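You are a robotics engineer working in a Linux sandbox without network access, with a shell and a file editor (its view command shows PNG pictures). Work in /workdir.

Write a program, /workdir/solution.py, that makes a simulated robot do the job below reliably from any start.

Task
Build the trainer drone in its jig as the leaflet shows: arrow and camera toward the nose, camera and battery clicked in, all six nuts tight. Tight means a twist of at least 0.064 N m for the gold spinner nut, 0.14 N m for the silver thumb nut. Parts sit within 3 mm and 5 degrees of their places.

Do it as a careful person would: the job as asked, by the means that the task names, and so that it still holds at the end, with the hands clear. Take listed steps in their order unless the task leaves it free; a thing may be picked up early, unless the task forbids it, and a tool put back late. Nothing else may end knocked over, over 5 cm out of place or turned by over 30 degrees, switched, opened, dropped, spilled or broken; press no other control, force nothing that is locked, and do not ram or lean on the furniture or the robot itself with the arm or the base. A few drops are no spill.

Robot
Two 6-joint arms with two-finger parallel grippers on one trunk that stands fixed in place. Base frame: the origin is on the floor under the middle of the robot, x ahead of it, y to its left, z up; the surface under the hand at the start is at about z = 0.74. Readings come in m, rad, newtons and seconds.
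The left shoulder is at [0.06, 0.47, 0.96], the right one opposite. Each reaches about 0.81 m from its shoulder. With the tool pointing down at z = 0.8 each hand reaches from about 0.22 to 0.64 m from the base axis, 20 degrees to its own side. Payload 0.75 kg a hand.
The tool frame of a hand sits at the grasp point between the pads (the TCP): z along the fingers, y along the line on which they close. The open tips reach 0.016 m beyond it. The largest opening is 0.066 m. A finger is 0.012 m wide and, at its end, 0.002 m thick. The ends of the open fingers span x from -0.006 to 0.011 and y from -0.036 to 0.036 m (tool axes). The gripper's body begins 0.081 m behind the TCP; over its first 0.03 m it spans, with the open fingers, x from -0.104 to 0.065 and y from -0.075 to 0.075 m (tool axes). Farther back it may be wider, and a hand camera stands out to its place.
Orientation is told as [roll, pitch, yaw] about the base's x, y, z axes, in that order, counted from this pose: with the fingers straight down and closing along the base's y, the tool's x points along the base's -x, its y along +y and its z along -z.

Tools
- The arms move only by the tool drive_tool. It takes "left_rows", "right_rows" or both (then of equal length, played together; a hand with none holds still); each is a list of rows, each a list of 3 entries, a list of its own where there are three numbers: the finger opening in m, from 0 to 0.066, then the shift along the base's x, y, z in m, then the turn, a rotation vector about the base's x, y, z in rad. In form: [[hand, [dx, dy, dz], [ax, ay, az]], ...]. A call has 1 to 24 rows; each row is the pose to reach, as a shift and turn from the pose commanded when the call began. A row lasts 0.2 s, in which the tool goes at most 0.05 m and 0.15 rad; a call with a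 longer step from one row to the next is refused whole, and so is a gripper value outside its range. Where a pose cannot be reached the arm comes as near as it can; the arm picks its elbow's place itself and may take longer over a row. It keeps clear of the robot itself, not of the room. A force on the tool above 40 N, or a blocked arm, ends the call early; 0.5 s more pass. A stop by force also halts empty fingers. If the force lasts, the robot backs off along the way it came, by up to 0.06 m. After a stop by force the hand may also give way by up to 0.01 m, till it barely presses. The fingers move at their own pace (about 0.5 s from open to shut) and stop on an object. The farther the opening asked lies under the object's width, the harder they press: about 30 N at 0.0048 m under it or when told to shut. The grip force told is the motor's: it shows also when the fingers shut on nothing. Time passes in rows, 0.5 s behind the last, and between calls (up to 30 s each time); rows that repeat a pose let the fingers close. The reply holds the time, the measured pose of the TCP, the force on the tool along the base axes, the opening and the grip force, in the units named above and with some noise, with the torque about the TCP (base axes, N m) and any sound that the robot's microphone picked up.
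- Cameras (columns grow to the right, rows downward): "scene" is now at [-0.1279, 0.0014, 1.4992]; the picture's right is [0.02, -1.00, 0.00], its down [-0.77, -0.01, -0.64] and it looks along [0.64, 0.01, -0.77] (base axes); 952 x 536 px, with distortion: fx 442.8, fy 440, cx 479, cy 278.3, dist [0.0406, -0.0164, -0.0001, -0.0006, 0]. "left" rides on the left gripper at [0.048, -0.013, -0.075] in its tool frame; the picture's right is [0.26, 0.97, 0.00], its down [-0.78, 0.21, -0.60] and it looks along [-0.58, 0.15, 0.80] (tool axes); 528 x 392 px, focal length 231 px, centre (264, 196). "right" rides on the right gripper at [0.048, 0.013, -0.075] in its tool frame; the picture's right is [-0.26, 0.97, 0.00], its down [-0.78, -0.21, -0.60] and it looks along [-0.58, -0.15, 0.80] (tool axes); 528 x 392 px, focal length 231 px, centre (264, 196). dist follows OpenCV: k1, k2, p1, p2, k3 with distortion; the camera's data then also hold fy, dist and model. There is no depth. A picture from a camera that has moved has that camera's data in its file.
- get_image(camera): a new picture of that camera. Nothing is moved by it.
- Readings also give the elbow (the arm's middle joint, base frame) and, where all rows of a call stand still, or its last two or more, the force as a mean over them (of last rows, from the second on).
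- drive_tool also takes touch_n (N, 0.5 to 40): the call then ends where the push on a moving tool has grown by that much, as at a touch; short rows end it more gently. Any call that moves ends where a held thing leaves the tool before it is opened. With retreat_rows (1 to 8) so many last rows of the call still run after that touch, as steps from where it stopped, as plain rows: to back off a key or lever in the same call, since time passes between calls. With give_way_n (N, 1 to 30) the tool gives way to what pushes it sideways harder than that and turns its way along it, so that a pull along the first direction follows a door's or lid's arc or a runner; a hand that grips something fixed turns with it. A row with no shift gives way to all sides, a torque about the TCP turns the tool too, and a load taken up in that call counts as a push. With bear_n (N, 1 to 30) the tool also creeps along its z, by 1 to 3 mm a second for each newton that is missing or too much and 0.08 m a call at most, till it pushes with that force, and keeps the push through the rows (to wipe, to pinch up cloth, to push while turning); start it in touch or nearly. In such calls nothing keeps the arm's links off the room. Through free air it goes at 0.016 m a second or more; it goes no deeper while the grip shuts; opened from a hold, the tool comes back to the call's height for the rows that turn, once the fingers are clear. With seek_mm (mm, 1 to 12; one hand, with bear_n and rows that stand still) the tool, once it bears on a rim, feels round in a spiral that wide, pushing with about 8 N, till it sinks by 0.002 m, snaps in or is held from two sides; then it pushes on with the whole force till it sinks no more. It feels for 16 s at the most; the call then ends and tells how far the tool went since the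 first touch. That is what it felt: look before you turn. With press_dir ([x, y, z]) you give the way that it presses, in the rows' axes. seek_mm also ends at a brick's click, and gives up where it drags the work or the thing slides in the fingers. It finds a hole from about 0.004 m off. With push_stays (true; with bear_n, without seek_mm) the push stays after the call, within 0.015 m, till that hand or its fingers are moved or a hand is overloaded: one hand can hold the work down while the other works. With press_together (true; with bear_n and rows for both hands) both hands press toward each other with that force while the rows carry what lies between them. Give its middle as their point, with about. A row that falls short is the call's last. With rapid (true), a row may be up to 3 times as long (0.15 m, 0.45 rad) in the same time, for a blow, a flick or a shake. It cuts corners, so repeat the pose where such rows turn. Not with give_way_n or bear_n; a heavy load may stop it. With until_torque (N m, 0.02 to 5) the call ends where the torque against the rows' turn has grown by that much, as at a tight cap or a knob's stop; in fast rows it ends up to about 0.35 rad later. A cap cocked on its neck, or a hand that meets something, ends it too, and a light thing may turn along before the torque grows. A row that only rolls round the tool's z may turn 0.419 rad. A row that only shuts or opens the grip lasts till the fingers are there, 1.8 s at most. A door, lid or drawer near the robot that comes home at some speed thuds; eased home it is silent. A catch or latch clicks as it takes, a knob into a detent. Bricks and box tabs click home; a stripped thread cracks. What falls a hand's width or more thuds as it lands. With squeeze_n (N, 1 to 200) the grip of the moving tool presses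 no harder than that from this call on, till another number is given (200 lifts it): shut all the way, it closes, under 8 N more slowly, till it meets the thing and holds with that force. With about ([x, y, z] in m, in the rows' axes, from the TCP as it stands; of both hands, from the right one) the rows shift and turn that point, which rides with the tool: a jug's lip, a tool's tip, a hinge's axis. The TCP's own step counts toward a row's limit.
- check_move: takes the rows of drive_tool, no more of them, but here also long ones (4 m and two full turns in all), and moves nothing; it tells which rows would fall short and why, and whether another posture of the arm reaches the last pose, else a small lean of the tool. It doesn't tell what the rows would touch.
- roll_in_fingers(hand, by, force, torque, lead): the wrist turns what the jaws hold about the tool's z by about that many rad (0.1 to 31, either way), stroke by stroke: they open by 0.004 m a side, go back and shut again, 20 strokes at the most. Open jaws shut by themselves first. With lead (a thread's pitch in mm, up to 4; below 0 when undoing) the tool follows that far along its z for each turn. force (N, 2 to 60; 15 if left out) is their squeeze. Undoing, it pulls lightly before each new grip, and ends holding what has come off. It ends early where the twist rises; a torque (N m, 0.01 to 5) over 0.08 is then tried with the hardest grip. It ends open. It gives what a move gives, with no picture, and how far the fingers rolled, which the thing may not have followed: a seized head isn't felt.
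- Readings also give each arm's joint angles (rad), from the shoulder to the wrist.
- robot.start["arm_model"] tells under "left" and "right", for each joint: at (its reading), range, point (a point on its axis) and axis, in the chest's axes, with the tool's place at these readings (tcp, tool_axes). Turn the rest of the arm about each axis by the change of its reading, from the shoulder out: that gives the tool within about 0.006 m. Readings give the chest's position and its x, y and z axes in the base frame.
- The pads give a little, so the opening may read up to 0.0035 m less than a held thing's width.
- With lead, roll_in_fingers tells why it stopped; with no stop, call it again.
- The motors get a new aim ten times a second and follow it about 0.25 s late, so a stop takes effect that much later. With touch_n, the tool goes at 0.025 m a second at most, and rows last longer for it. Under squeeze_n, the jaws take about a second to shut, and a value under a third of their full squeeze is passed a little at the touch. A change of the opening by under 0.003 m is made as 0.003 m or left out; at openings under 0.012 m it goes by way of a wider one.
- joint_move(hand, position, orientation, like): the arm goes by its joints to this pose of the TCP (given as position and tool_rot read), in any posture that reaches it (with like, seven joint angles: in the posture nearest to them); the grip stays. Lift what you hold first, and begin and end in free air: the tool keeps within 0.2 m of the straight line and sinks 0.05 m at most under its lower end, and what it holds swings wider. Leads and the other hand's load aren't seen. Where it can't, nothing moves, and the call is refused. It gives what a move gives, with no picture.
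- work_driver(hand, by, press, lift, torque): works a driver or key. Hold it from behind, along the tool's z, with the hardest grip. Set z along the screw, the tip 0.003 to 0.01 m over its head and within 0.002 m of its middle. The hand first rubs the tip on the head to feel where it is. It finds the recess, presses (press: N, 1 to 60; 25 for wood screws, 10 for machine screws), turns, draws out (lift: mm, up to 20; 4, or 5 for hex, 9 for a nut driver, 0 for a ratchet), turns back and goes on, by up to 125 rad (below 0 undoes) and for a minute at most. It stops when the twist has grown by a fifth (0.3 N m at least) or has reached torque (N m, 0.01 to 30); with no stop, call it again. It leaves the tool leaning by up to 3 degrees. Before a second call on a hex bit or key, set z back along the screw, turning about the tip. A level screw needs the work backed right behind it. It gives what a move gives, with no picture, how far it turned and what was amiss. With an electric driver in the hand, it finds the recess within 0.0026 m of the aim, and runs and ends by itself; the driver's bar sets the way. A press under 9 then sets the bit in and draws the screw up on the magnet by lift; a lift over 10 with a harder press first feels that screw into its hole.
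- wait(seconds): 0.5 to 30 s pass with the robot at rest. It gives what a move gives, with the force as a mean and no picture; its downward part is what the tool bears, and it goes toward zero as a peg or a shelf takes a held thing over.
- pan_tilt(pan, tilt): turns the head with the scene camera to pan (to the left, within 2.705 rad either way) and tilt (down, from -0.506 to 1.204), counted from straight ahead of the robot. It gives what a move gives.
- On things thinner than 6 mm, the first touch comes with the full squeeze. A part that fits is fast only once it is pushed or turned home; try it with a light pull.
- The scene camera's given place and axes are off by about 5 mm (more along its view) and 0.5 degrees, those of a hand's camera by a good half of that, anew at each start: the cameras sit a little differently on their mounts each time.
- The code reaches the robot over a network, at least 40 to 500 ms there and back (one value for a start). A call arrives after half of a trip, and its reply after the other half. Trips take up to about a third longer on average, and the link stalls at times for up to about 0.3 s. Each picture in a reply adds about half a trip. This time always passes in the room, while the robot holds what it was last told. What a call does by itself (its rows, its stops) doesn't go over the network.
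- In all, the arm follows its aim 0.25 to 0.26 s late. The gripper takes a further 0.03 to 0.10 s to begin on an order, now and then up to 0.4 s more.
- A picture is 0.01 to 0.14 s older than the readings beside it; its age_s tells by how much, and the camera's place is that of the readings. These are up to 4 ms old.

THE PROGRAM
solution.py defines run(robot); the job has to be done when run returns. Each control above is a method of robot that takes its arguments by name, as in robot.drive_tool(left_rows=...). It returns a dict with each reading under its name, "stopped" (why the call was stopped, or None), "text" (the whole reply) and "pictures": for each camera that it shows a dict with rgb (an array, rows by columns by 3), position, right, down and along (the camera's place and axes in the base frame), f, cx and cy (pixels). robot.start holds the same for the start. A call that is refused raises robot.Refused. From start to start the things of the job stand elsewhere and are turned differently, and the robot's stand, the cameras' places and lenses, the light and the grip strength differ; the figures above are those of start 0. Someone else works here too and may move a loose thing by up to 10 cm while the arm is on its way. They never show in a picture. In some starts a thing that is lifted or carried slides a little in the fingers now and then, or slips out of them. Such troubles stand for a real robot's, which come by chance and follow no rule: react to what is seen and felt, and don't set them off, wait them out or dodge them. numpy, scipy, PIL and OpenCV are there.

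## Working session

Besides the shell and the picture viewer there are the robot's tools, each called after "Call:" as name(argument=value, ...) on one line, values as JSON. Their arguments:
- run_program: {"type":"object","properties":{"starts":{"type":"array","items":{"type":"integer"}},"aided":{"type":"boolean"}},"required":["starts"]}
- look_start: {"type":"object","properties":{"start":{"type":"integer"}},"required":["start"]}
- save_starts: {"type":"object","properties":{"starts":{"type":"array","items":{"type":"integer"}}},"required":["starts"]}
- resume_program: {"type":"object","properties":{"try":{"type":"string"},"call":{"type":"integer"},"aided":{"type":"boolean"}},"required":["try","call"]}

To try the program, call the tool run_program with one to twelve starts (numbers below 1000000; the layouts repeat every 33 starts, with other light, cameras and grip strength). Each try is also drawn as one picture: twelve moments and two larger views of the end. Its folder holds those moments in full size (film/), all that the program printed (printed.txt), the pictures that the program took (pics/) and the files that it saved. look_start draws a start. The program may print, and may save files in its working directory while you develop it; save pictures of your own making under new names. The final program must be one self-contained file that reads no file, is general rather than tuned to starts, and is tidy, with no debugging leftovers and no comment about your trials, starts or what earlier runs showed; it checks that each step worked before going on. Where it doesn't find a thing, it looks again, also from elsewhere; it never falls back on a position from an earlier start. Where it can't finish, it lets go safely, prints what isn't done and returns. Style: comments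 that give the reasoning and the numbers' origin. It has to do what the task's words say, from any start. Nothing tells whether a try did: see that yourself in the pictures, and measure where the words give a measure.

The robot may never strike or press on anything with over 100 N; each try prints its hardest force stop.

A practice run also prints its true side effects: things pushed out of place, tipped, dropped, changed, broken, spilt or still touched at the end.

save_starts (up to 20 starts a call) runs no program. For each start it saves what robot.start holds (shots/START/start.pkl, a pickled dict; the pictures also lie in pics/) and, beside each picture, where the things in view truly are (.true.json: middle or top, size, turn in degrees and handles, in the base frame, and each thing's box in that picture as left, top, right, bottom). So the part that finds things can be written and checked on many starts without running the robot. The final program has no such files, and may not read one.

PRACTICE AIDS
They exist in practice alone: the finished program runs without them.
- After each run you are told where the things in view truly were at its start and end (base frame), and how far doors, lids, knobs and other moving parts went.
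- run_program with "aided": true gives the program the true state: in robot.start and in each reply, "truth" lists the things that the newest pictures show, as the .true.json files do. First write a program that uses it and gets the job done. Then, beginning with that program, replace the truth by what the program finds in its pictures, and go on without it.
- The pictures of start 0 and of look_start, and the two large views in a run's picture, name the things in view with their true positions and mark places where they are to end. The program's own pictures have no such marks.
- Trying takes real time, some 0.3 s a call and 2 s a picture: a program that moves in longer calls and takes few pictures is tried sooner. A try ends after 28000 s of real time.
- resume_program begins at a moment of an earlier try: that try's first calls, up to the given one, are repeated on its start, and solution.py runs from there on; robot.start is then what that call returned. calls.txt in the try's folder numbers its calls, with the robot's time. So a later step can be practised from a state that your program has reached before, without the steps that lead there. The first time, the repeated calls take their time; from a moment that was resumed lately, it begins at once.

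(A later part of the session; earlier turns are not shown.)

```bash
cd /workdir; ls runs runs/003_start0 runs/003_start0/pics; head -c 7000 runs/003_start0/printed.txt; cat runs/003_start0/calls.txt | head -20
```

```text
runs:
003_start0

runs/003_start0:
calls.txt
film
film.png
pics
printed.txt
solution.py

runs/003_start0/pics:
000_left.json
000_left.png
000_right.json
000_right.png
000_scene.json
000_scene.png
003_scene.json
003_scene.png
005_scene.json
005_scene.png
010_right.json
010_right.png
013_right.json
013_right.png
017_right.json
017_right.png
020_right.json
020_right.png
024_right.json
024_right.png
026_right.json
026_right.png
029_right.json
029_right.png
031_right.json
031_right.png
033_right.json
033_right.png
036_right.json
036_right.png
038_right.json
038_right.png
040_right.json
040_right.png
044_left.json
044_left.png
046_left.json
046_left.png
049_left.json
049_left.png
051_left.json
051_left.png
053_left.json
053_left.png
/workdir/runs/003_start0 3.13.15 (main, Aug  5 2026, 12:25:43) [GCC 15.3.0] ['Refused', 'start']
cmd [0.3 0.4 1. ] [0.009 0.007 0.   ] got [0.3031, 0.3967, 1.0004] [0.0, 0.012, -0.002] [12.4, -4.7, 1.6] None 2.1 []
clock: 2.1
left_position: [0.3031, 0.3967, 1.0004]
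left_tool_rot: [0.0, 0.012, -0.002]
left_wrist_force: [12.4, -4.7, 1.6]
left_ft_torque: [-0.04, -0.31, 0.03]
left_width: 0.0661
left_grip_force: 0.0
left_joint angles: [0.29, -0.316, 0.0, 2.101, 0.003, 1.368, 0.286]
left_elbow: [0.025, 0.4799, 1.264]
right_position: [0.3203, -0.1499, 1.0477]
right_tool_rot: [-0.005, 0.008, 0.002]
right_wrist_force: [-2.1, -2.1, -2.8]
right_ft_torque: [0.17, -0.18, -0.05]
right_width: 0.0661
right_grip_force: 0.1
right_joint angles: [0.887, 0.187, 0.0, 1.37, 0.003, 1.593, 0.883]
right_elbow: [0.132, -0.381, 1.2441]
left joints allow a turn about the tool's z of: [3.316, -2.618]
chest position: [-0.0002, 0.0, 0.96]
chest axes: [[1.0, 0.0, 0.0], [0.0, 1.0, 0.0], [0.0, 0.0, 1.0]]
head pan, tilt: [0.017, 0.874]
dict_keys(['stopped', 'text', 'clock', 'left_position', 'left_tool_rot', 'left_wrist_force', 'left_ft_torque', 'left_width', 'left_grip_force', 'left_joint angles', 'left_elbow', 'right_position', 'right_tool_rot', 'right_wrist_force', 'right_ft_torque', 'right_width', 'right_grip_force', 'right_joint angles', 'right_elbow', "left joints allow a turn about the tool's z of", 'chest position', 'chest axes', 'head pan, tilt', 'truth', 'pictures'])
cmd [ 0.3 -0.4  1. ] [-0.009  0.006  0.002] got [0.3008, -0.3999, 1.0035] [0.0, 0.023, 0.005] [11.1, 3.7, 4.5] None 4.3 []
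taken
dict_keys(['stopped', 'text', 'taken', 'truth', 'pictures'])
clock: 6.0
left_position: [0.3025, 0.397, 1.0001]
left_tool_rot: [-0.001, 0.014, -0.001]
left_wrist_force: [8.2, -4.2, -0.9]
left_ft_torque: [-0.05, -0.33, 0.0]
left_width: 0.0661
left_grip_force: 0.0
left_joint angles: [0.288, -0.318, 0.0, 2.103, 0.005, 1.37, 0.286]
left_elbow: [0.0241, 0.4813, 1.264]
right_position: [0.3004, -0.4011, 1.0033]
right_tool_rot: [0.0, 0.023, 0.002]
right_wrist_force: [11.8, 4.7, 3.0]
right_ft_torque: [-0.17, 0.31, -0.02]
right_width: 0.0661
right_grip_force: 0.1
right_joint angles: [0.274, -0.325, 0.0, 2.098, 0.007, 1.391, 0.269]
right_elbow: [0.0221, -0.481, 1.2629]
chest position: [-0.0002, 0.0, 0.96]
chest axes: [[1.0, 0.0, 0.0], [0.0, 1.0, 0.0], [0.0, 0.0, 1.0]]
head pan, tilt: [0.002, 0.497]
cmd [ 0.62 -0.    0.94] [ 0.   -0.6   0.26] got [0.5858, -0.0433, 0.9446] [0.019, -0.536, 0.232] [-7.1, -7.8, 1.7] None 11.2 []
cmd [ 0.7  -0.    0.91] [ 0.   -0.6   0.26] got [0.5857, -0.0439, 0.9418] [0.014, -0.532, 0.234] [-8.1, -8.3, 0.7] None 12.0 []
cmd [ 0.62 -0.12  0.94] [ 0.   -0.6   0.26] got [0.509, -0.1609, 0.9629] [0.005, -0.515, 0.239] [14.1, 12.8, 0.5] None 14.1 []
cmd [ 0.7  -0.12  0.91] [ 0.   -0.6   0.26] got [0.5832, -0.1654, 0.9452] [0.017, -0.532, 0.235] [-18.4, -10.8, -3.9] None 15.3 []
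cmd [ 0.62 -0.12  0.87] [ 0.   -0.6   0.26] got [0.507, -0.1673, 0.89] [0.002, -0.502, 0.237] [14.7, 10.7, -2.1] None 16.9 []
cmd [ 0.7  -0.12  0.84] [ 0.   -0.6   0.26] got [0.5818, -0.1639, 0.8748] [0.017, -0.534, 0.236] [-16.4, -10.1, 0.0] None 18.1 []
cmd [0.62 0.   0.87] [ 0.   -0.6   0.26] got [0.5083, -0.0472, 0.9033] [0.016, -0.534, 0.236] [-13.9, -16.4, -0.5] None 19.9 []
cmd [0.7  0.   0.84] [ 0.   -0.6   0.26] got [0.5842, -0.0463, 0.8732] [0.012, -0.533, 0.237] [-20.9, -20.5, -0.2] None 21.1 []
cmd [ 0.55 -0.1   0.95] [0. 0. 0.] got [0.4384, -0.1421, 0.968] [-0.023, 0.079, -0.023] [18.1, 15.9, 2.0] None 23.3 []
cmd [0.5  0.   0.86] [0.   0.   0.26] got [0.3871, -0.0494, 0.896] [-0.005, 0.068, 0.225] [-10.8, -14.9, 0.4] None 25.0 []
cmd [0.5  0.   0.81] [0.   0.   0.26] got [0.3884, -0.0474, 0.8507] [0.002, 0.056, 0.225] [3.8, 2.3, 7.0] None 26.5 []
cmd [ 0.62  -0.165  0.83 ] [0.   0.   0.26] got [0.4991, -0.2112, 0.8483] [-0.007, 0.098, 0.229] [-4.6, -2.2, -6.1] None 28.6 []
cmd [ 0.53 -0.26  0.81] [0.   0.   0.26] got [0.4124, -0.3035, 0.8368] [0.0, 0.09, 0.231] [13.6, 7.1, -5.2] None 30.4 []
cmd [ 0.62 -0.45  0.8 ] [0.   0.   0.26] got [0.5008, -0.4919, 0.8397] [0.011, 0.061, 0.232] [-16.5, 0.7, 0.8] None 32.5 []
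cmd [ 0.36  -0.246  0.81 ] [0.   0.   0.26] got [0.2473, -0.2937, 0.8469] [-0.007, 0.075, 0.229] [10.7, 8.1, -4.2] None 35.3 []
cmd [ 0.323 -0.381  0.81 ] [0.   0.   0.26] got [0.2123, -0.4238, 0.8502] [0.007, 0.063, 0.234] [10.7, 3.5, -6.4] None 37.1 []
cmd [ 0.345 -0.029  0.79 ] [0.   0.   0.26] got [0.2326, -0.0791, 0.8285] [-0.002, 0.056, 0.23] [-5.9, -12.5, 0.9] None 39.9 []
cmd [ 0.3 -0.4  1. ] [0.   0.   0.26] got [0.1866, -0.443, 1.0354] [0.009, 0.073, 0.237] [2.4, 0.3, -7.2] None 43.1 []
cmd [0.354 0.054 0.8  ] [ 0.    0.   -0.26] got [0.3518, 0.0582, 0.8026] [-0.009, -0.002, -0.256] [-9.4, 13.1, 1.7] None 46.0 []
cmd [0.354 0.12  0.79 ] [ 0.    0.   -0.26] got [0.3471, 0.1245, 0.7784] [0.014, 0.028, -0.257] [10.3, -12.0, -6.5] None 47.4 []
cmd [0.454 0.19  0.8  ] [ 0.    0.   -0.26] got [0.4496, 0.1908, 0.802] [-0.009, -0.002, -0.258] [-12.7, 9.1, 2.2] None 49.1 []
cmd [0.573 0.205 0.8  ] [ 0.    0.   -0.26] got [0.569, 0.2062, 0.8007] [-0.012, 0.002, -0.259] [-21.5, 10.1, 1.3] None 50.7 []
cmd [0.408 0.092 0.79 ] [ 0.    0.   -0.26] got [0.4039, 0.0984, 0.7728] [0.01, 0.033, -0.258] [13.9, -16.0, -6.6] None 52.8 []
cmd [0.3 0.4 1. ] [ 0.    0.   -0.26] got [0.3014, 0.3963, 1.0016] [-0.014, 0.007, -0.262] [11.6, -3.9, 1.6] None 55.8 []
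1 2.1 s drive_tool
2 4.3 s drive_tool
3 4.5 s get_image
4 6.0 s pan_tilt
5 6.2 s get_image
6 7.7 s pan_tilt
7 11.2 s drive_tool
8 12.0 s drive_tool
9 12.2 s get_image
10 14.1 s drive_tool
11 15.3 s drive_tool
12 15.5 s get_image
13 16.9 s drive_tool
14 18.1 s drive_tool
15 18.3 s get_image
16 19.9 s drive_tool
17 21.1 s drive_tool
18 21.4 s get_image
19 23.3 s drive_tool
20 25.0 s drive_tool
```

```bash
cd /workdir; cat > tmp/mont.py <<'E'
import cv2,numpy as np,sys
def mont(files,out,cols=2,sc=1.0,crop=None):
    ims=[]
    for f in files:
        im=cv2.imread(f) if isinstance(f,str) else f
        if crop: im=im[crop[1]:crop[3],crop[0]:crop[2]]
        im=cv2.resize(im,None,fx=sc,fy=sc,interpolation=cv2.INTER_CUBIC if sc>=1 else cv2.INTER_AREA)
        if isinstance(f,str): cv2.putText(im,f.split('/')[-1][:-4],(5,15),0,0.5,(0,0,255),1)
        ims.append(im)
    h=max(i.shape[0] for i in ims);w=max(i.shape[1] for i in ims)
    ims=[np.pad(i,((0,h-i.shape[0]),(0,w-i.shape[1]),(0,0))) for i in ims]
    while len(ims)%cols: ims.append(ims[0]*0)
    cv2.imwrite(out,np.vstack([np.hstack(ims[i:i+cols]) for i in range(0,len(ims),cols)]))
if __name__=='__main__':
    mont(sys.argv[3:],'tmp/m.png',int(sys.argv[1]),float(sys.argv[2]))
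E
P=runs/003_start0/pics; python3 tmp/mont.py 3 1.2 $P/0{10,17,20,24,26,29,31,44,46,49,51,53}_*.png
```

```text
(no output)
```

View /workdir/tmp/m.png

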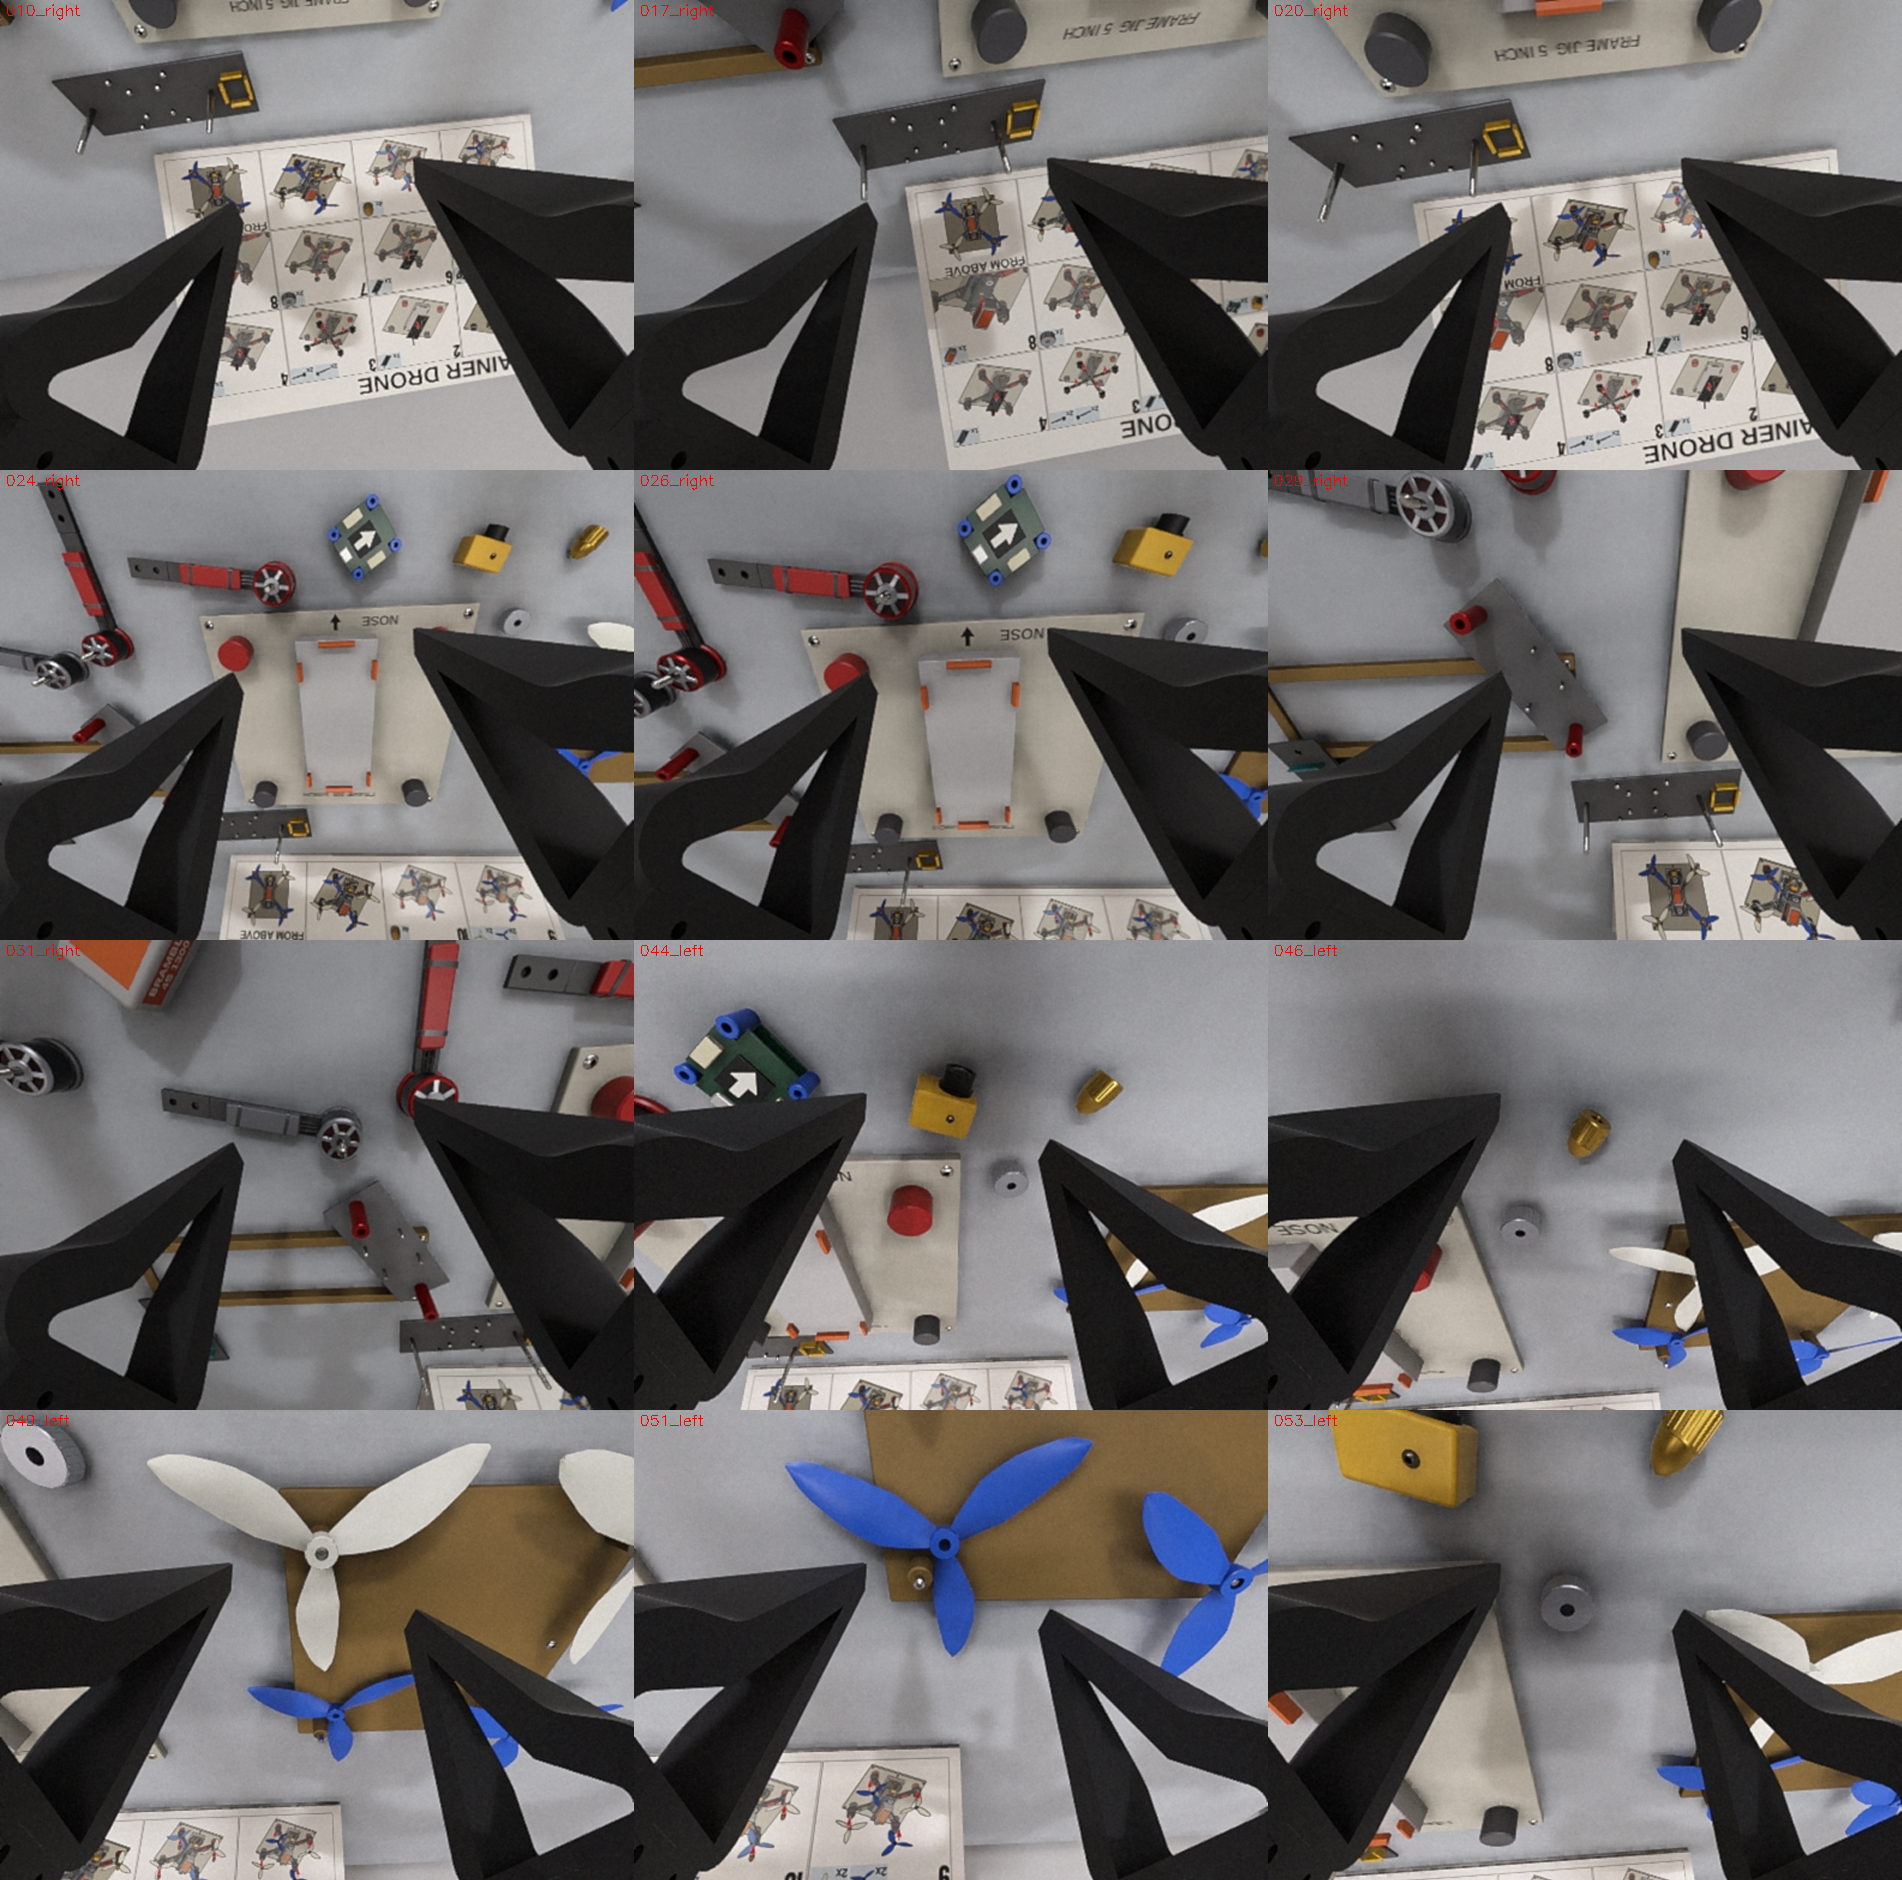

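```bash
cd /workdir; mkdir -p dev; cat > dev/kin.py <<'E'
import numpy as np
from scipy.spatial.transform import Rotation as Ro
R0=np.diag([-1.,1,-1])
def rpy(r): return Ro.from_euler('xyz',r).as_matrix()@R0
def Rz(a): c,s=np.cos(a),np.sin(a); return np.array([[c,-s,0],[s,c,0],[0,0,1.]])
def Ry(a): c,s=np.cos(a),np.sin(a); return np.array([[c,0,s],[0,1.,0],[-s,0,c]])
def Rx(a): c,s=np.cos(a),np.sin(a); return np.array([[1.,0,0],[0,c,-s],[0,s,c]])
def rotvec(R): return Ro.from_matrix(R).as_rotvec()
def rotm(v): return Ro.from_rotvec(v).as_matrix()
L1=np.hypot(0.3,0.06);A1=np.arctan2(0.06,0.3);L2=0.3;L3=0.2
SH={'left':np.array([0.0598,0.47,0.96]),'right':np.array([0.0598,-0.47,0.96])}
SG={'left':-1,'right':1}
LO=np.array([-3.054,-1.815,0.035,-3.054,-1.8326,-3.054]);HI=np.array([3.054,1.2217,3.1067,3.054,2.199,3.054])
def fk(h,q):
    s=SG[h]
    A=Rz(s*q[0]);B=A@Ry(q[1]);e=SH[h]+B@np.array([0.06,0,0.3]);C=B@Ry(q[2]);w=e+C[:,2]*L2
    R=C@Rz(s*q[3])@Ry(q[4])@Rz(s*q[5])
    return w+R[:,2]*L3,R
def ik(h,p,R,flip=False):
    s=SG[h];w=p-R[:,2]*L3-SH[h];d=np.linalg.norm(w)
    if d>=L1+L2: return None
    az=np.arctan2(w[1],w[0]);el=np.arctan2(np.hypot(w[0],w[1]),w[2])
    b=np.arccos((L1*L1+d*d-L2*L2)/(2*L1*d));g=np.arccos((d*d-L1*L1-L2*L2)/(2*L1*L2))
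    q1=el-b-A1;q2=g+A1
    M=(Rz(az)@Ry(q1+q2)).T@R
    k=-1 if flip else 1
    return np.array([s*az,q1,q2,s*np.arctan2(k*M[1,2],k*M[0,2]),k*np.arccos(np.clip(M[2,2],-1,1)),s*np.arctan2(k*M[2,1],-k*M[2,0])])
def q6(a): return np.array([a[0],a[1],a[3],a[4],a[5],a[6]])
E
cat > tmp/t1.py <<'E'
import sys;sys.path.insert(0,'dev')
from kin import *
import pickle,cv2
np.set_printoptions(precision=4,suppress=True,linewidth=200)
for s in (0,1,2):
  st=pickle.load(open(f'shots/{s}/start.pkl','rb'))
  for h in ('left','right'):
    m=st['arm_model'][h];p,R=fk(h,q6(m['at']))
    print(p-np.array(m['tcp'])-st['chest position'],rotvec(R@np.array(m['tool_axes'])),ik(h,np.array(st[h+'_position']),rpy(st[h+'_tool_rot']))-q6(m['at']))
def ray(c,uv):
    K=np.array([[c['f'],0,c['cx']],[0,c.get('fy',c['f']),c['cy']],[0,0,1]])
    n=cv2.undistortPoints(np.array(uv,float).reshape(-1,1,2),K,np.array(c.get('dist',np.zeros(5)),float)).reshape(-1,2)
    return n[:,:1]*c['right']+n[:,1:]*c['down']+c['along']
for s in range(33):
  st=pickle.load(open(f'shots/{s}/start.pkl','rb'));c=st['pictures']['scene']
  hsv=cv2.cvtColor(c['rgb'],cv2.COLOR_RGB2HSV)
  m=((hsv[...,0]<6)|(hsv[...,0]>170))&(hsv[...,1]>150)&(hsv[...,2]>70)
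  n,lab,stt,cen=cv2.connectedComponentsWithStats(m.astype(np.uint8))
  P=[]
  for i in range(1,n):
    a=stt[i,4];w,hh=stt[i,2:4]
    if 50<a<260 and a>0.62*w*hh and 0.7<w/hh<1.3:
      r=ray(c,cen[i])[0];P.append(c['position']+r*(0.76-c['position'][2])/r[2])
  out=''
  for a in P:
    for b in P:
      d=a-b
      if 0.14<np.linalg.norm(d)<0.18 and d[1]>0.13:
        u=d/np.linalg.norm(d);n_=np.array([u[1],-u[0],0]);ce=(a+b)/2+n_*0.078
        rl=a+n_*0.156;rr=b+n_*0.156
        D=lambda h,p:np.linalg.norm((p-SH[h])[:2])
        out+=f'sep {np.linalg.norm(d):.3f} c {ce[:2]} yaw {np.degrees(np.arctan2(n_[1],n_[0])):.0f} cL {D("left",ce):.3f} cR {D("right",ce):.3f} RL {D("left",rl):.3f} RR {D("right",rr):.3f}'
  print(s,out,c['f'],st['pictures']['left']['f'],c['position'],st['chest position'])
E
python3 tmp/t1.py; which gcc cc g++ clang
```

```text
[ 0.0002 -0.0003 -0.0003] [ 0.      0.0008 -0.0008] [-0.0005 -0.0011  0.0002 -0.0006  0.0013  0.001 ]
[ 0.0002  0.0004 -0.0003] [0.     0.0007 0.0008] [ 0.0006 -0.0001 -0.0006 -0.0011  0.0012  0.001 ]
[ 0.0001 -0.0001 -0.0003] [ 0.0001  0.0009 -0.0008] [ 0.0003 -0.0012  0.0006 -0.0001 -0.0004  0.0007]
[-0.0002  0.0002 -0.0005] [-0.0001  0.0007  0.0009] [ 0.0002 -0.0021  0.0021 -0.0015 -0.0013  0.0013]
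[ 0.     -0.0002 -0.0004] [ 0.      0.0009 -0.0008] [ 0.0005 -0.0018  0.0013 -0.001  -0.0009  0.0019]
[ 0.0001  0.0004 -0.0003] [-0.      0.0008  0.0009] [-0.0006 -0.0014  0.0008  0.0001 -0.0005 -0.0005]
0 sep 0.170 c [ 0.513  -0.0449] yaw -0 cL 0.686 cR 0.621 RL 0.684 RR 0.630 442.8 231.2 [-0.1279  0.0014  1.4992] [-0.0002, 0.0, 0.96]
1 sep 0.169 c [0.4562 0.1091] yaw -0 cL 0.536 cR 0.702 RL 0.550 RR 0.685 397.8 231.2 [-0.1358 -0.0062  1.4897] [-0.0, 0.0001, 0.96]
2 sep 0.167 c [ 0.5126 -0.103 ] yaw 0 cL 0.730 cR 0.583 RL 0.721 RR 0.602 436.9 231.2 [-0.1274 -0.0116  1.5011] [-0.0, -0.0001, 0.96]
3 sep 0.168 c [0.5055 0.0107] yaw 0 cL 0.640 cR 0.656 RL 0.644 RR 0.658 453.6 231.2 [-0.122  -0.0001  1.5086] [0.0, 0.0001, 0.9598]
4 sep 0.167 c [ 0.5035 -0.0436] yaw -0 cL 0.679 cR 0.615 RL 0.677 RR 0.624 353.0 231.2 [-0.144  -0.0098  1.482 ] [-0.0, 0.0, 0.96]
5 sep 0.166 c [ 0.4533 -0.0027] yaw 1 cL 0.615 cR 0.611 RL 0.611 RR 0.609 449.9 231.2 [-0.1289  0.0029  1.4979] [0.0001, -0.0001, 0.96]
6 sep 0.169 c [ 0.5526 -0.0033] yaw 0 cL 0.683 cR 0.679 RL 0.690 RR 0.688 340.2 231.2 [-0.1192  0.0066  1.5146] [0.0, -0.0001, 0.9598]
7 sep 0.168 c [ 0.5141 -0.1412] yaw -0 cL 0.762 cR 0.561 RL 0.750 RR 0.586 439.0 231.2 [-0.1306 -0.0014  1.4954] [-0.0, -0.0001, 0.9601]
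8 sep 0.168 c [0.5122 0.0024] yaw -1 cL 0.651 cR 0.654 RL 0.656 RR 0.656 388.9 231.2 [-0.1239 -0.0155  1.5078] [-0.0001, 0.0, 0.96]
9 sep 0.168 c [0.4551 0.0016] yaw -0 cL 0.613 cR 0.615 RL 0.610 RR 0.611 367.7 231.2 [-0.1239 -0.0019  1.5053] [0.0002, 0.0001, 0.9599]
10 sep 0.165 c [0.4888 0.0012] yaw -0 cL 0.635 cR 0.637 RL 0.638 RR 0.638 351.4 231.2 [-0.1329 -0.0222  1.4968] [-0.0001, 0.0002, 0.9599]
11 sep 0.167 c [ 0.5455 -0.0509] yaw 0 cL 0.712 cR 0.642 RL 0.713 RR 0.657 358.4 231.2 [-0.1392 -0.0013  1.4859] [-0.0002, -0.0001, 0.9601]
12 sep 0.168 c [ 0.504  -0.0928] yaw 0 cL 0.717 cR 0.583 RL 0.708 RR 0.600 407.3 231.2 [-0.1276 -0.0233  1.5047] [0.0002, 0.0001, 0.9601]
13 sep 0.165 c [ 0.4994 -0.0667] yaw 0 cL 0.694 cR 0.597 RL 0.688 RR 0.609 350.3 231.2 [-0.1283  0.0028  1.4987] [-0.0001, 0.0, 0.9602]
14 sep 0.167 c [ 0.5415 -0.0468] yaw -0 cL 0.706 cR 0.641 RL 0.709 RR 0.654 356.2 231.2 [-0.1311  0.011   1.496 ] [0.0001, -0.0001, 0.96]
15 sep 0.165 c [0.4975 0.0428] yaw -0 cL 0.612 cR 0.674 RL 0.620 RR 0.671 340.5 231.2 [-0.1218  0.013   1.5108] [0.0, -0.0, 0.96]
16 sep 0.164 c [ 0.4418 -0.0401] yaw 0 cL 0.637 cR 0.575 RL 0.628 RR 0.577 364.9 231.2 [-0.1424 -0.0046  1.4831] [-0.0002, -0.0, 0.96]
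17 sep 0.168 c [0.4946 0.0508] yaw 0 cL 0.604 cR 0.678 RL 0.612 RR 0.674 349.5 231.2 [-0.1329 -0.0006  1.4927] [0.0, -0.0001, 0.9599]
18 sep 0.166 c [0.5028 0.0448] yaw 0 cL 0.614 cR 0.679 RL 0.623 RR 0.677 346.4 231.2 [-0.1322  0.0074  1.4939] [0.0003, -0.0002, 0.9601]
19 sep 0.165 c [ 0.5024 -0.1033] yaw -1 cL 0.724 cR 0.575 RL 0.717 RR 0.592 408.3 231.2 [-0.1331 -0.0131  1.4938] [0.0, 0.0002, 0.96]
20 sep 0.166 c [ 0.4998 -0.1004] yaw -0 cL 0.720 cR 0.575 RL 0.712 RR 0.591 349.9 231.2 [-0.1325  0.0021  1.4932] [-0.0, 0.0001, 0.96]
21 sep 0.167 c [0.4487 0.0117] yaw -0 cL 0.601 cR 0.619 RL 0.599 RR 0.613 357.1 231.2 [-0.1279 -0.0153  1.5013] [0.0, 0.0, 0.9601]
22 sep 0.165 c [0.499  0.0521] yaw 0 cL 0.606 cR 0.682 RL 0.616 RR 0.679 385.6 231.2 [-0.1397 -0.008   1.4858] [0.0001, 0.0, 0.96]
23 sep 0.168 c [0.5061 0.1572] yaw 1 cL 0.545 cR 0.770 RL 0.571 RR 0.756 411.4 231.2 [-0.1439  0.0234  1.4855] [0.0001, 0.0002, 0.9599]
24 sep 0.166 c [ 0.4958 -0.0058] yaw -0 cL 0.645 cR 0.637 RL 0.648 RR 0.639 424.9 231.2 [-0.1235  0.0035  1.506 ] [0.0001, -0.0002, 0.96]
25 sep 0.165 c [ 0.4836 -0.0006] yaw 0 cL 0.633 cR 0.632 RL 0.634 RR 0.635 420.2 231.2 [-0.1377  0.0005  1.4873] [-0.0, -0.0001, 0.9599]
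26 sep 0.167 c [0.4518 0.0028] yaw -1 cL 0.610 cR 0.614 RL 0.608 RR 0.609 385.6 231.2 [-0.1253  0.0146  1.5051] [0.0, -0.0001, 0.9599]
27 sep 0.166 c [ 0.5102 -0.1025] yaw 1 cL 0.728 cR 0.581 RL 0.719 RR 0.601 340.7 231.2 [-0.1225 -0.01    1.5088] [0.0002, 0.0001, 0.9599]
28  342.2 231.2 [-0.1344 -0.0019  1.4909] [0.0001, 0.0001, 0.9601]
29 sep 0.168 c [ 0.5001 -0.0557] yaw -0 cL 0.686 cR 0.605 RL 0.682 RR 0.614 415.4 231.2 [-0.1279 -0.001   1.4991] [-0.0001, -0.0, 0.9602]
30 sep 0.165 c [0.4931 0.0396] yaw 0 cL 0.611 cR 0.669 RL 0.618 RR 0.667 398.8 231.2 [-0.1306  0.0037  1.4956] [0.0001, -0.0, 0.96]
31 sep 0.166 c [ 0.4962 -0.1463] yaw -0 cL 0.755 cR 0.543 RL 0.741 RR 0.568 360.8 231.2 [-0.1368 -0.0191  1.4911] [0.0001, 0.0, 0.9601]
32 sep 0.168 c [ 0.4931 -0.0995] yaw 0 cL 0.716 cR 0.570 RL 0.705 RR 0.586 414.9 231.2 [-0.1329  0.0028  1.4927] [-0.0001, 0.0001, 0.96]
which: no gcc in (/usr/local/sbin:/usr/local/bin:/usr/sbin:/usr/bin:/sbin:/bin)
which: no cc in (/usr/local/sbin:/usr/local/bin:/usr/sbin:/usr/bin:/sbin:/bin)
which: no g++ in (/usr/local/sbin:/usr/local/bin:/usr/sbin:/usr/bin:/sbin:/bin)
which: no clang in (/usr/local/sbin:/usr/local/bin:/usr/sbin:/usr/bin:/sbin:/bin)
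```

```bash
cd /workdir; cat > dev/ex.py <<'E'
from kin import *
import pickle,time
np.set_printoptions(precision=4,suppress=True,linewidth=200)
LOG=[]
class Arm:
    def __init__(s,robot,h):
        s.r=robot;s.h=h;st=robot.start
        s.p=np.array(st[h+'_position']);s.R=rpy(st[h+'_tool_rot']);s.w=0.066;s.o=st
    def meas(s): return np.array(s.o[s.h+'_position']),rpy(s.o[s.h+'_tool_rot'])
    def rep(s,o,tag=''):
        s.o=o
        LOG.append((s.h,tag,s.p.copy(),s.R.copy(),{k:v for k,v in o.items() if k not in('pictures','text')}))
        p,R=s.meas()
        print(s.h[0],tag,'cmd',s.p,'err',(p-s.p)*1000,rotvec(R@s.R.T),o[s.h+'_wrist_force'],o[s.h+'_width'],o['stopped'],o['clock'],[l for l in o['text'].split('\n') if not any(l.startswith(k) for k in ('left_','right_','clock','chest','head','left joints','right joints'))])
    def go(s,p,R=None,w=None,hold=0,n=None,tag='',**k):
        p=np.array(p,float);R=s.R if R is None else R;w=s.w if w is None else w
        assert ik(s.h,p,R) is not None,(p,R)
        d=p-s.p;rv=rotvec(R@s.R.T)
        n=n or int(max(1,np.ceil(np.linalg.norm(d)/0.04),np.ceil(np.linalg.norm(rv)/0.14)))
        rows=[[w,list(d*(i+1)/n),list(rv*(i+1)/n)] for i in range(n)]
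        rows+=[rows[-1]]*hold
        o=s.r.drive_tool(**{s.h+'_rows':rows},**k)
        s.p=p;s.R=R;s.w=w;s.rep(o,tag)
        return o
    def jm(s,p,R,like=None):
        p=np.array(p,float);q=ik(s.h,p,R) if like is None else like
        o=s.r.joint_move(hand=s.h,position=list(p),orientation=list(Ro.from_matrix(R@R0).as_euler('xyz')),like=[q[0],q[1],0,q[2],q[3],q[4],q[5]])
        s.p=p;s.R=R;s.rep(o,'jm');return o
    def pic(s,tag=''):
        o=s.r.get_image(camera=s.h);c=o['pictures'][s.h]
        LOG.append((s.h,'pic '+tag,c,s.meas(),o.get('truth')))
        return c
def save(): pickle.dump(LOG,open('log.pkl','wb'))
E
cat > solution.py <<'E'
import sys;sys.path.insert(0,'/workdir/dev')
from ex import *
def run(robot):
  t0=time.time()
  try:
    A={h:Arm(robot,h) for h in('left','right')}
    for h in A: A[h].go([0.3,-0.42*SG[h],1.0])
    robot.get_image(camera='scene')
    for h in A:
        a=A[h];s=SG[h]
        for y,z in ((0.16,1.0),(0.16,0.93),(0.16,0.86),(0.06,0.86),(0.06,0.93),(0.06,1.0)):
            zt=np.array([np.cos(0.35),np.sin(0.35)*s,-0.25]);zt/=np.linalg.norm(zt)
            yt=np.cross(zt,[0,0,1.]);yt/=np.linalg.norm(yt);R=np.stack([np.cross(yt,zt),yt,zt],1)@Rz(0.0)
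            x=0.85
            while True:
                p=np.array([x,-s*y,z]);x-=0.003
                if np.linalg.norm(p-zt*0.2-SH[h])<0.595 and (0.755-p[0])*0.84+(z-0.74)*0.54>0.045: break
            best=None
            for fl in (False,True):
                q=ik(h,p,R,fl)
                if np.all(q>LO+.05) and np.all(q<HI-.05): best=q if best is None else best
            print(q,best)
            try: a.jm(p,R,best);a.pic()
            except robot.Refused as e: print('ref',e)
        a.jm([0.3,-0.42*s,1.0],R0)
    print('real',time.time()-t0)
    a=A['right'];R=Rz(0.75)@Ry(-0.35)@R0;p0=np.array([0.5,-0.04,0.84])
    a.go(p0+[0,0,0.05],R);a.go(p0)
    q0=ik('right',p0,R);print(q0)
    for j in range(6):
        for d in [0.004*i for i in list(range(1,11))+list(range(9,-11,-1))+list(range(-9,1))]:
            q=q0.copy();q[j]+=d*(2 if j>2 else 1)
            a.go(*fk('right',q),tag=f'j{j}')
    print('real',time.time()-t0)
  finally: save()
E
```

```text
(no output)
```

Call:
run_program(starts=[0])

```text
start 0: the program ran to its end; ended at 249 s after 267 calls; force stops 0; side effects: none; picture: runs/004_start0/film.png
truly, at the start (base frame, m): bottom plate middle [0.665, -0.165, 0.767], turned -176.0 degrees; red motor arm middle [0.364, -0.246, 0.76], turned -1.0 degrees; red motor arm middle [0.363, -0.144, 0.76], turned 82.0 degrees; grey motor arm middle [0.422, -0.346, 0.76], turned 76.0 degrees; grey motor arm middle [0.367, -0.516, 0.76], turned 72.0 degrees; clamp plate middle [0.533, -0.26, 0.765], turned -58.0 degrees; autopilot board middle [0.345, -0.029, 0.748], turned -146.0 degrees; battery plate middle [0.642, -0.459, 0.751], turned -84.0 degrees; white propeller middle [0.454, 0.327, 0.764], turned 0.0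 degrees; blue propeller middle [0.586, 0.329, 0.764], turned 0.0 degrees; white propeller middle [0.454, 0.191, 0.764], turned 0.0 degrees; blue propeller middle [0.573, 0.205, 0.75], turned 6.0 degrees; yellow camera middle [0.354, 0.054, 0.751], turned 157.0 degrees; silver thumb nut middle [0.408, 0.092, 0.746], turned 147.0 degrees; silver thumb nut middle [0.523, 0.429, 0.746], turned -35.0 degrees; trainer battery middle [0.323, -0.381, 0.756], turned 45.0 degrees
truly, at the end (base frame, m): bottom plate middle [0.665, -0.165, 0.767], turned -176.0 degrees; red motor arm middle [0.364, -0.246, 0.76], turned -1.0 degrees; red motor arm middle [0.363, -0.144, 0.76], turned 82.0 degrees; grey motor arm middle [0.422, -0.346, 0.76], turned 76.0 degrees; grey motor arm middle [0.367, -0.516, 0.76], turned 72.0 degrees; clamp plate middle [0.533, -0.26, 0.765], turned -58.0 degrees; autopilot board middle [0.345, -0.029, 0.748], turned -146.0 degrees; battery plate middle [0.642, -0.459, 0.751], turned -84.0 degrees; white propeller middle [0.454, 0.327, 0.764], turned 0.0 degrees; blue propeller middle [0.586, 0.329, 0.764], turned 0.0 degrees; white propeller middle [0.454, 0.191, 0.764], turned 0.0 degrees; blue propeller middle [0.573, 0.205, 0.75], turned 6.0 degrees; yellow camera middle [0.354, 0.054, 0.751], turned 157.0 degrees; silver thumb nut middle [0.408, 0.092, 0.746], turned 147.0 degrees; silver thumb nut middle [0.523, 0.429, 0.746], turned -35.0 degrees; trainer battery middle [0.323, -0.381, 0.756], turned 45.0 degrees
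1 None 229.6 []
r j5 cmd [ 0.5  -0.04  0.84] err [ -3.   -3.8 -15.6] [-0.0232  0.0208 -0.002 ] [-1.0, -1.6, 1.2] 0.0661 None 230.5 []
r j5 cmd [ 0.5  -0.04  0.84] err [ -3.   -3.7 -15.7] [-0.0206  0.0218 -0.0085] [5.9, 5.9, 0.8] 0.0661 None 231.5 []
r j5 cmd [ 0.5  -0.04  0.84] err [ -3.   -3.8 -15.7] [-0.025   0.0189 -0.0027] [-2.4, -1.6, 0.3] 0.0661 None 232.4 []
r j5 cmd [ 0.5  -0.04  0.84] err [ -3.   -3.8 -15.7] [-0.0224  0.0213 -0.008 ] [-1.5, -1.6, 0.7] 0.0661 None 233.3 []
r j5 cmd [ 0.5  -0.04  0.84] err [ -2.9  -3.8 -15.7] [-0.024   0.0196 -0.0022] [7.1, 8.0, 1.7] 0.0661 None 234.2 []
r j5 cmd [ 0.5  -0.04  0.84] err [ -3.   -3.9 -15.8] [-0.022   0.0214 -0.0097] [7.1, 6.2, 1.0] 0.0661 None 235.1 []
r j5 cmd [ 0.5  -0.04  0.84] err [ -3.   -4.  -15.9] [-0.0242  0.0189 -0.0032] [6.3, 7.5, 2.2] 0.0661 None 236.0 []
r j5 cmd [ 0.5  -0.04  0.84] err [ -3.1  -4.  -16.1] [-0.0223  0.0207 -0.0108] [5.6, 6.9, 1.7] 0.0661 None 236.9 []
r j5 cmd [ 0.5  -0.04  0.84] err [ -3.1  -4.  -16.2] [-0.0245  0.0196 -0.003 ] [7.6, 6.8, 1.3] 0.0661 None 237.8 []
r j5 cmd [ 0.5  -0.04  0.84] err [ -3.2  -4.1 -16.2] [-0.0226  0.0213 -0.0095] [-2.1, -2.0, 0.0] 0.0661 None 238.7 []
r j5 cmd [ 0.5  -0.04  0.84] err [ -3.2  -4.  -16.2] [-0.024   0.0194 -0.0027] [-2.4, -2.5, -0.2] 0.0661 None 239.6 []
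r j5 cmd [ 0.5  -0.04  0.84] err [ -4.   -3.3 -16. ] [-0.0227  0.0212  0.0055] [-3.3, -2.8, 0.4] 0.0661 None 240.5 []
r j5 cmd [ 0.5  -0.04  0.84] err [ -4.3  -3.  -16. ] [-0.022   0.0208  0.009 ] [0.0, -0.3, 0.4] 0.0661 None 241.3 []
r j5 cmd [ 0.5  -0.04  0.84] err [ -4.2  -2.9 -15.9] [-0.0205  0.0226  0.0062] [-3.8, -3.0, 0.5] 0.0661 None 242.2 []
r j5 cmd [ 0.5  -0.04  0.84] err [ -4.1  -3.  -15.9] [-0.0224  0.0208  0.0137] [-3.9, -3.3, 0.5] 0.0661 None 243.2 []
r j5 cmd [ 0.5  -0.04  0.84] err [ -2.8  -3.  -15.5] [-0.02    0.0178  0.001 ] [9.2, 8.9, 1.5] 0.0661 None 244.0 []
r j5 cmd [ 0.5  -0.04  0.84] err [ -3.1  -3.8 -16.3] [-0.024   0.0182  0.0015] [-10.7, -11.1, -1.1] 0.0661 None 245.0 []
r j5 cmd [ 0.5  -0.04  0.84] err [ -3.3  -3.6 -16.2] [-0.0225  0.0184  0.0054] [-2.9, -3.4, 0.2] 0.0661 None 245.8 []
r j5 cmd [ 0.5  -0.04  0.84] err [ -3.6  -2.9 -16. ] [-0.0216  0.0193  0.0083] [5.5, 4.8, 1.0] 0.0661 None 246.7 []
r j5 cmd [ 0.5  -0.04  0.84] err [ -3.7  -3.  -16. ] [-0.02    0.0209  0.0045] [4.4, 5.9, 0.5] 0.0661 None 247.6 []
r j5 cmd [ 0.5  -0.04  0.84] err [ -3.7  -3.1 -16.1] [-0.022   0.0191  0.012 ] [4.3, 4.7, 0.6] 0.0661 None 248.5 []
real 61.21005725860596
```

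```bash
cd /workdir; R=$(ls -d runs/* | tail -1); grep -v ' j[0-5] ' $R/printed.txt | cut -c1-260; ls $R/pics | grep png
```

```text
l  cmd [0.3  0.42 1.  ] err [ 3.9 -4.1  1.1] [-0.011   0.002  -0.0039] [12.8, -3.1, 1.5] 0.0661 None 2.0 []
r  cmd [ 0.3  -0.42  1.  ] err [1.6 0.1 4.3] [0.0109 0.017  0.0028] [11.6, 2.0, 4.9] 0.0661 None 4.1 []
[ 0.4285  1.015   0.6185  2.7444 -0.1981  0.4092] [ 0.4285  1.015   0.6185 -0.3972  0.1981 -2.7323]
l jm cmd [0.775 0.16  1.   ] err [ -0.4   2.6 -15.3] [0.0117 0.0285 0.0082] [-17.6, 15.7, 5.3] 0.0661 None 7.4 []
[ 0.4222  1.1487  0.5884  2.4166 -0.1058  0.7398] [ 0.4222  1.1487  0.5884 -0.725   0.1058 -2.4018]
l jm cmd [0.784 0.16  0.93 ] err [ -2.6  -0.1 -13.6] [0.0126 0.0261 0.006 ] [-6.3, 10.4, 11.4] 0.0661 None 9.0 []
[ 0.4264  1.2395  0.6441  0.836  -0.1     2.3267] None
ref it found no way there; nothing moved
[ 0.6192  1.2636  0.5945  1.4458 -0.2631  1.767 ] None
ref it found no way there; nothing moved
[ 0.6163  1.1499  0.586   1.8936 -0.2725  1.3025] [ 0.6163  1.1499  0.586  -1.248   0.2725 -1.839 ]
l jm cmd [0.727 0.06  0.93 ] err [ -1.3   1.4 -12.8] [ 0.0079  0.0193 -0.0017] [-8.7, 9.8, 10.4] 0.0661 None 11.1 []
[ 0.6251  1.0233  0.6024  2.1979 -0.3315  0.9852] [ 0.6251  1.0233  0.6024 -0.9436  0.3315 -2.1564]
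l jm cmd [0.718 0.06  1.   ] err [  1.6   0.7 -47. ] [0.0344 0.0475 0.0024] [10.6, -8.8, -10.2] 0.0661 None 12.6 []
l jm cmd [0.3  0.42 1.  ] err [ 2.6 -1.  -5.9] [ 0.0051  0.016  -0.009 ] [12.2, -2.7, 0.3] 0.0661 None 15.5 []
[ 0.4285  1.015   0.6185  2.7444 -0.1981  0.4092] [ 0.4285  1.015   0.6185 -0.3972  0.1981 -2.7323]
r jm cmd [ 0.775 -0.16   1.   ] err [ -0.2  -3.2 -15.3] [-0.0156  0.0249 -0.0056] [-19.2, -15.1, 4.4] 0.0661 None 18.5 []
[ 0.4222  1.1487  0.5884  2.4166 -0.1058  0.7398] [ 0.4222  1.1487  0.5884 -0.725   0.1058 -2.4018]
r jm cmd [ 0.784 -0.16   0.93 ] err [-0.9 -0.4 -8.6] [-0.0014  0.0152 -0.0089] [-1.0, 0.8, 3.6] 0.0661 None 20.1 []
[ 0.4264  1.2395  0.6441  0.836  -0.1     2.3267] None
ref it found no way there; nothing moved
[ 0.6192  1.2636  0.5945  1.4458 -0.2631  1.767 ] None
ref it found no way there; nothing moved
[ 0.6163  1.1499  0.586   1.8936 -0.2725  1.3025] [ 0.6163  1.1499  0.586  -1.248   0.2725 -1.839 ]
r jm cmd [ 0.727 -0.06   0.93 ] err [ -0.5  -1.8 -14.2] [-0.0056  0.0233 -0.0017] [-1.7, -2.8, 5.1] 0.0661 None 22.2 []
[ 0.6251  1.0233  0.6024  2.1979 -0.3315  0.9852] [ 0.6251  1.0233  0.6024 -0.9436  0.3315 -2.1564]
r jm cmd [ 0.718 -0.06   1.   ] err [  1.5  -0.7 -47.6] [-0.0324  0.0483 -0.0027] [11.1, 10.1, -10.8] 0.0661 None 23.7 []
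r jm cmd [ 0.3  -0.42  1.  ] err [ 2.6  0.7 -5.6] [-0.006  0.016  0.005] [12.5, 4.3, 1.5] 0.0661 None 26.7 []
real 8.4868643283844
r  cmd [ 0.5  -0.04  0.89] err [ -1.1  -3.7 -10.8] [-0.0109  0.0145 -0.0043] [-16.6, -16.2, -1.5] 0.0661 None 29.8 []
r  cmd [ 0.5  -0.04  0.84] err [-1.2 -2.5 -4.1] [-0.0061  0.0093 -0.0023] [4.3, 2.8, 5.3] 0.0661 None 30.9 []
[ 0.7766  0.8253  1.0557 -0.0116  0.9108  0.0321]
real 61.21005725860596
000_left.png
000_right.png
000_scene.png
003_scene.png
005_left.png
007_left.png
012_left.png
014_left.png
018_right.png
020_right.png
025_right.png
027_right.png
```

```bash
cd /workdir; P=runs/004_start0/pics; python3 tmp/mont.py 2 1.0 $P/0{07,12,20,25}_*.png
```

```text
(no output)
```

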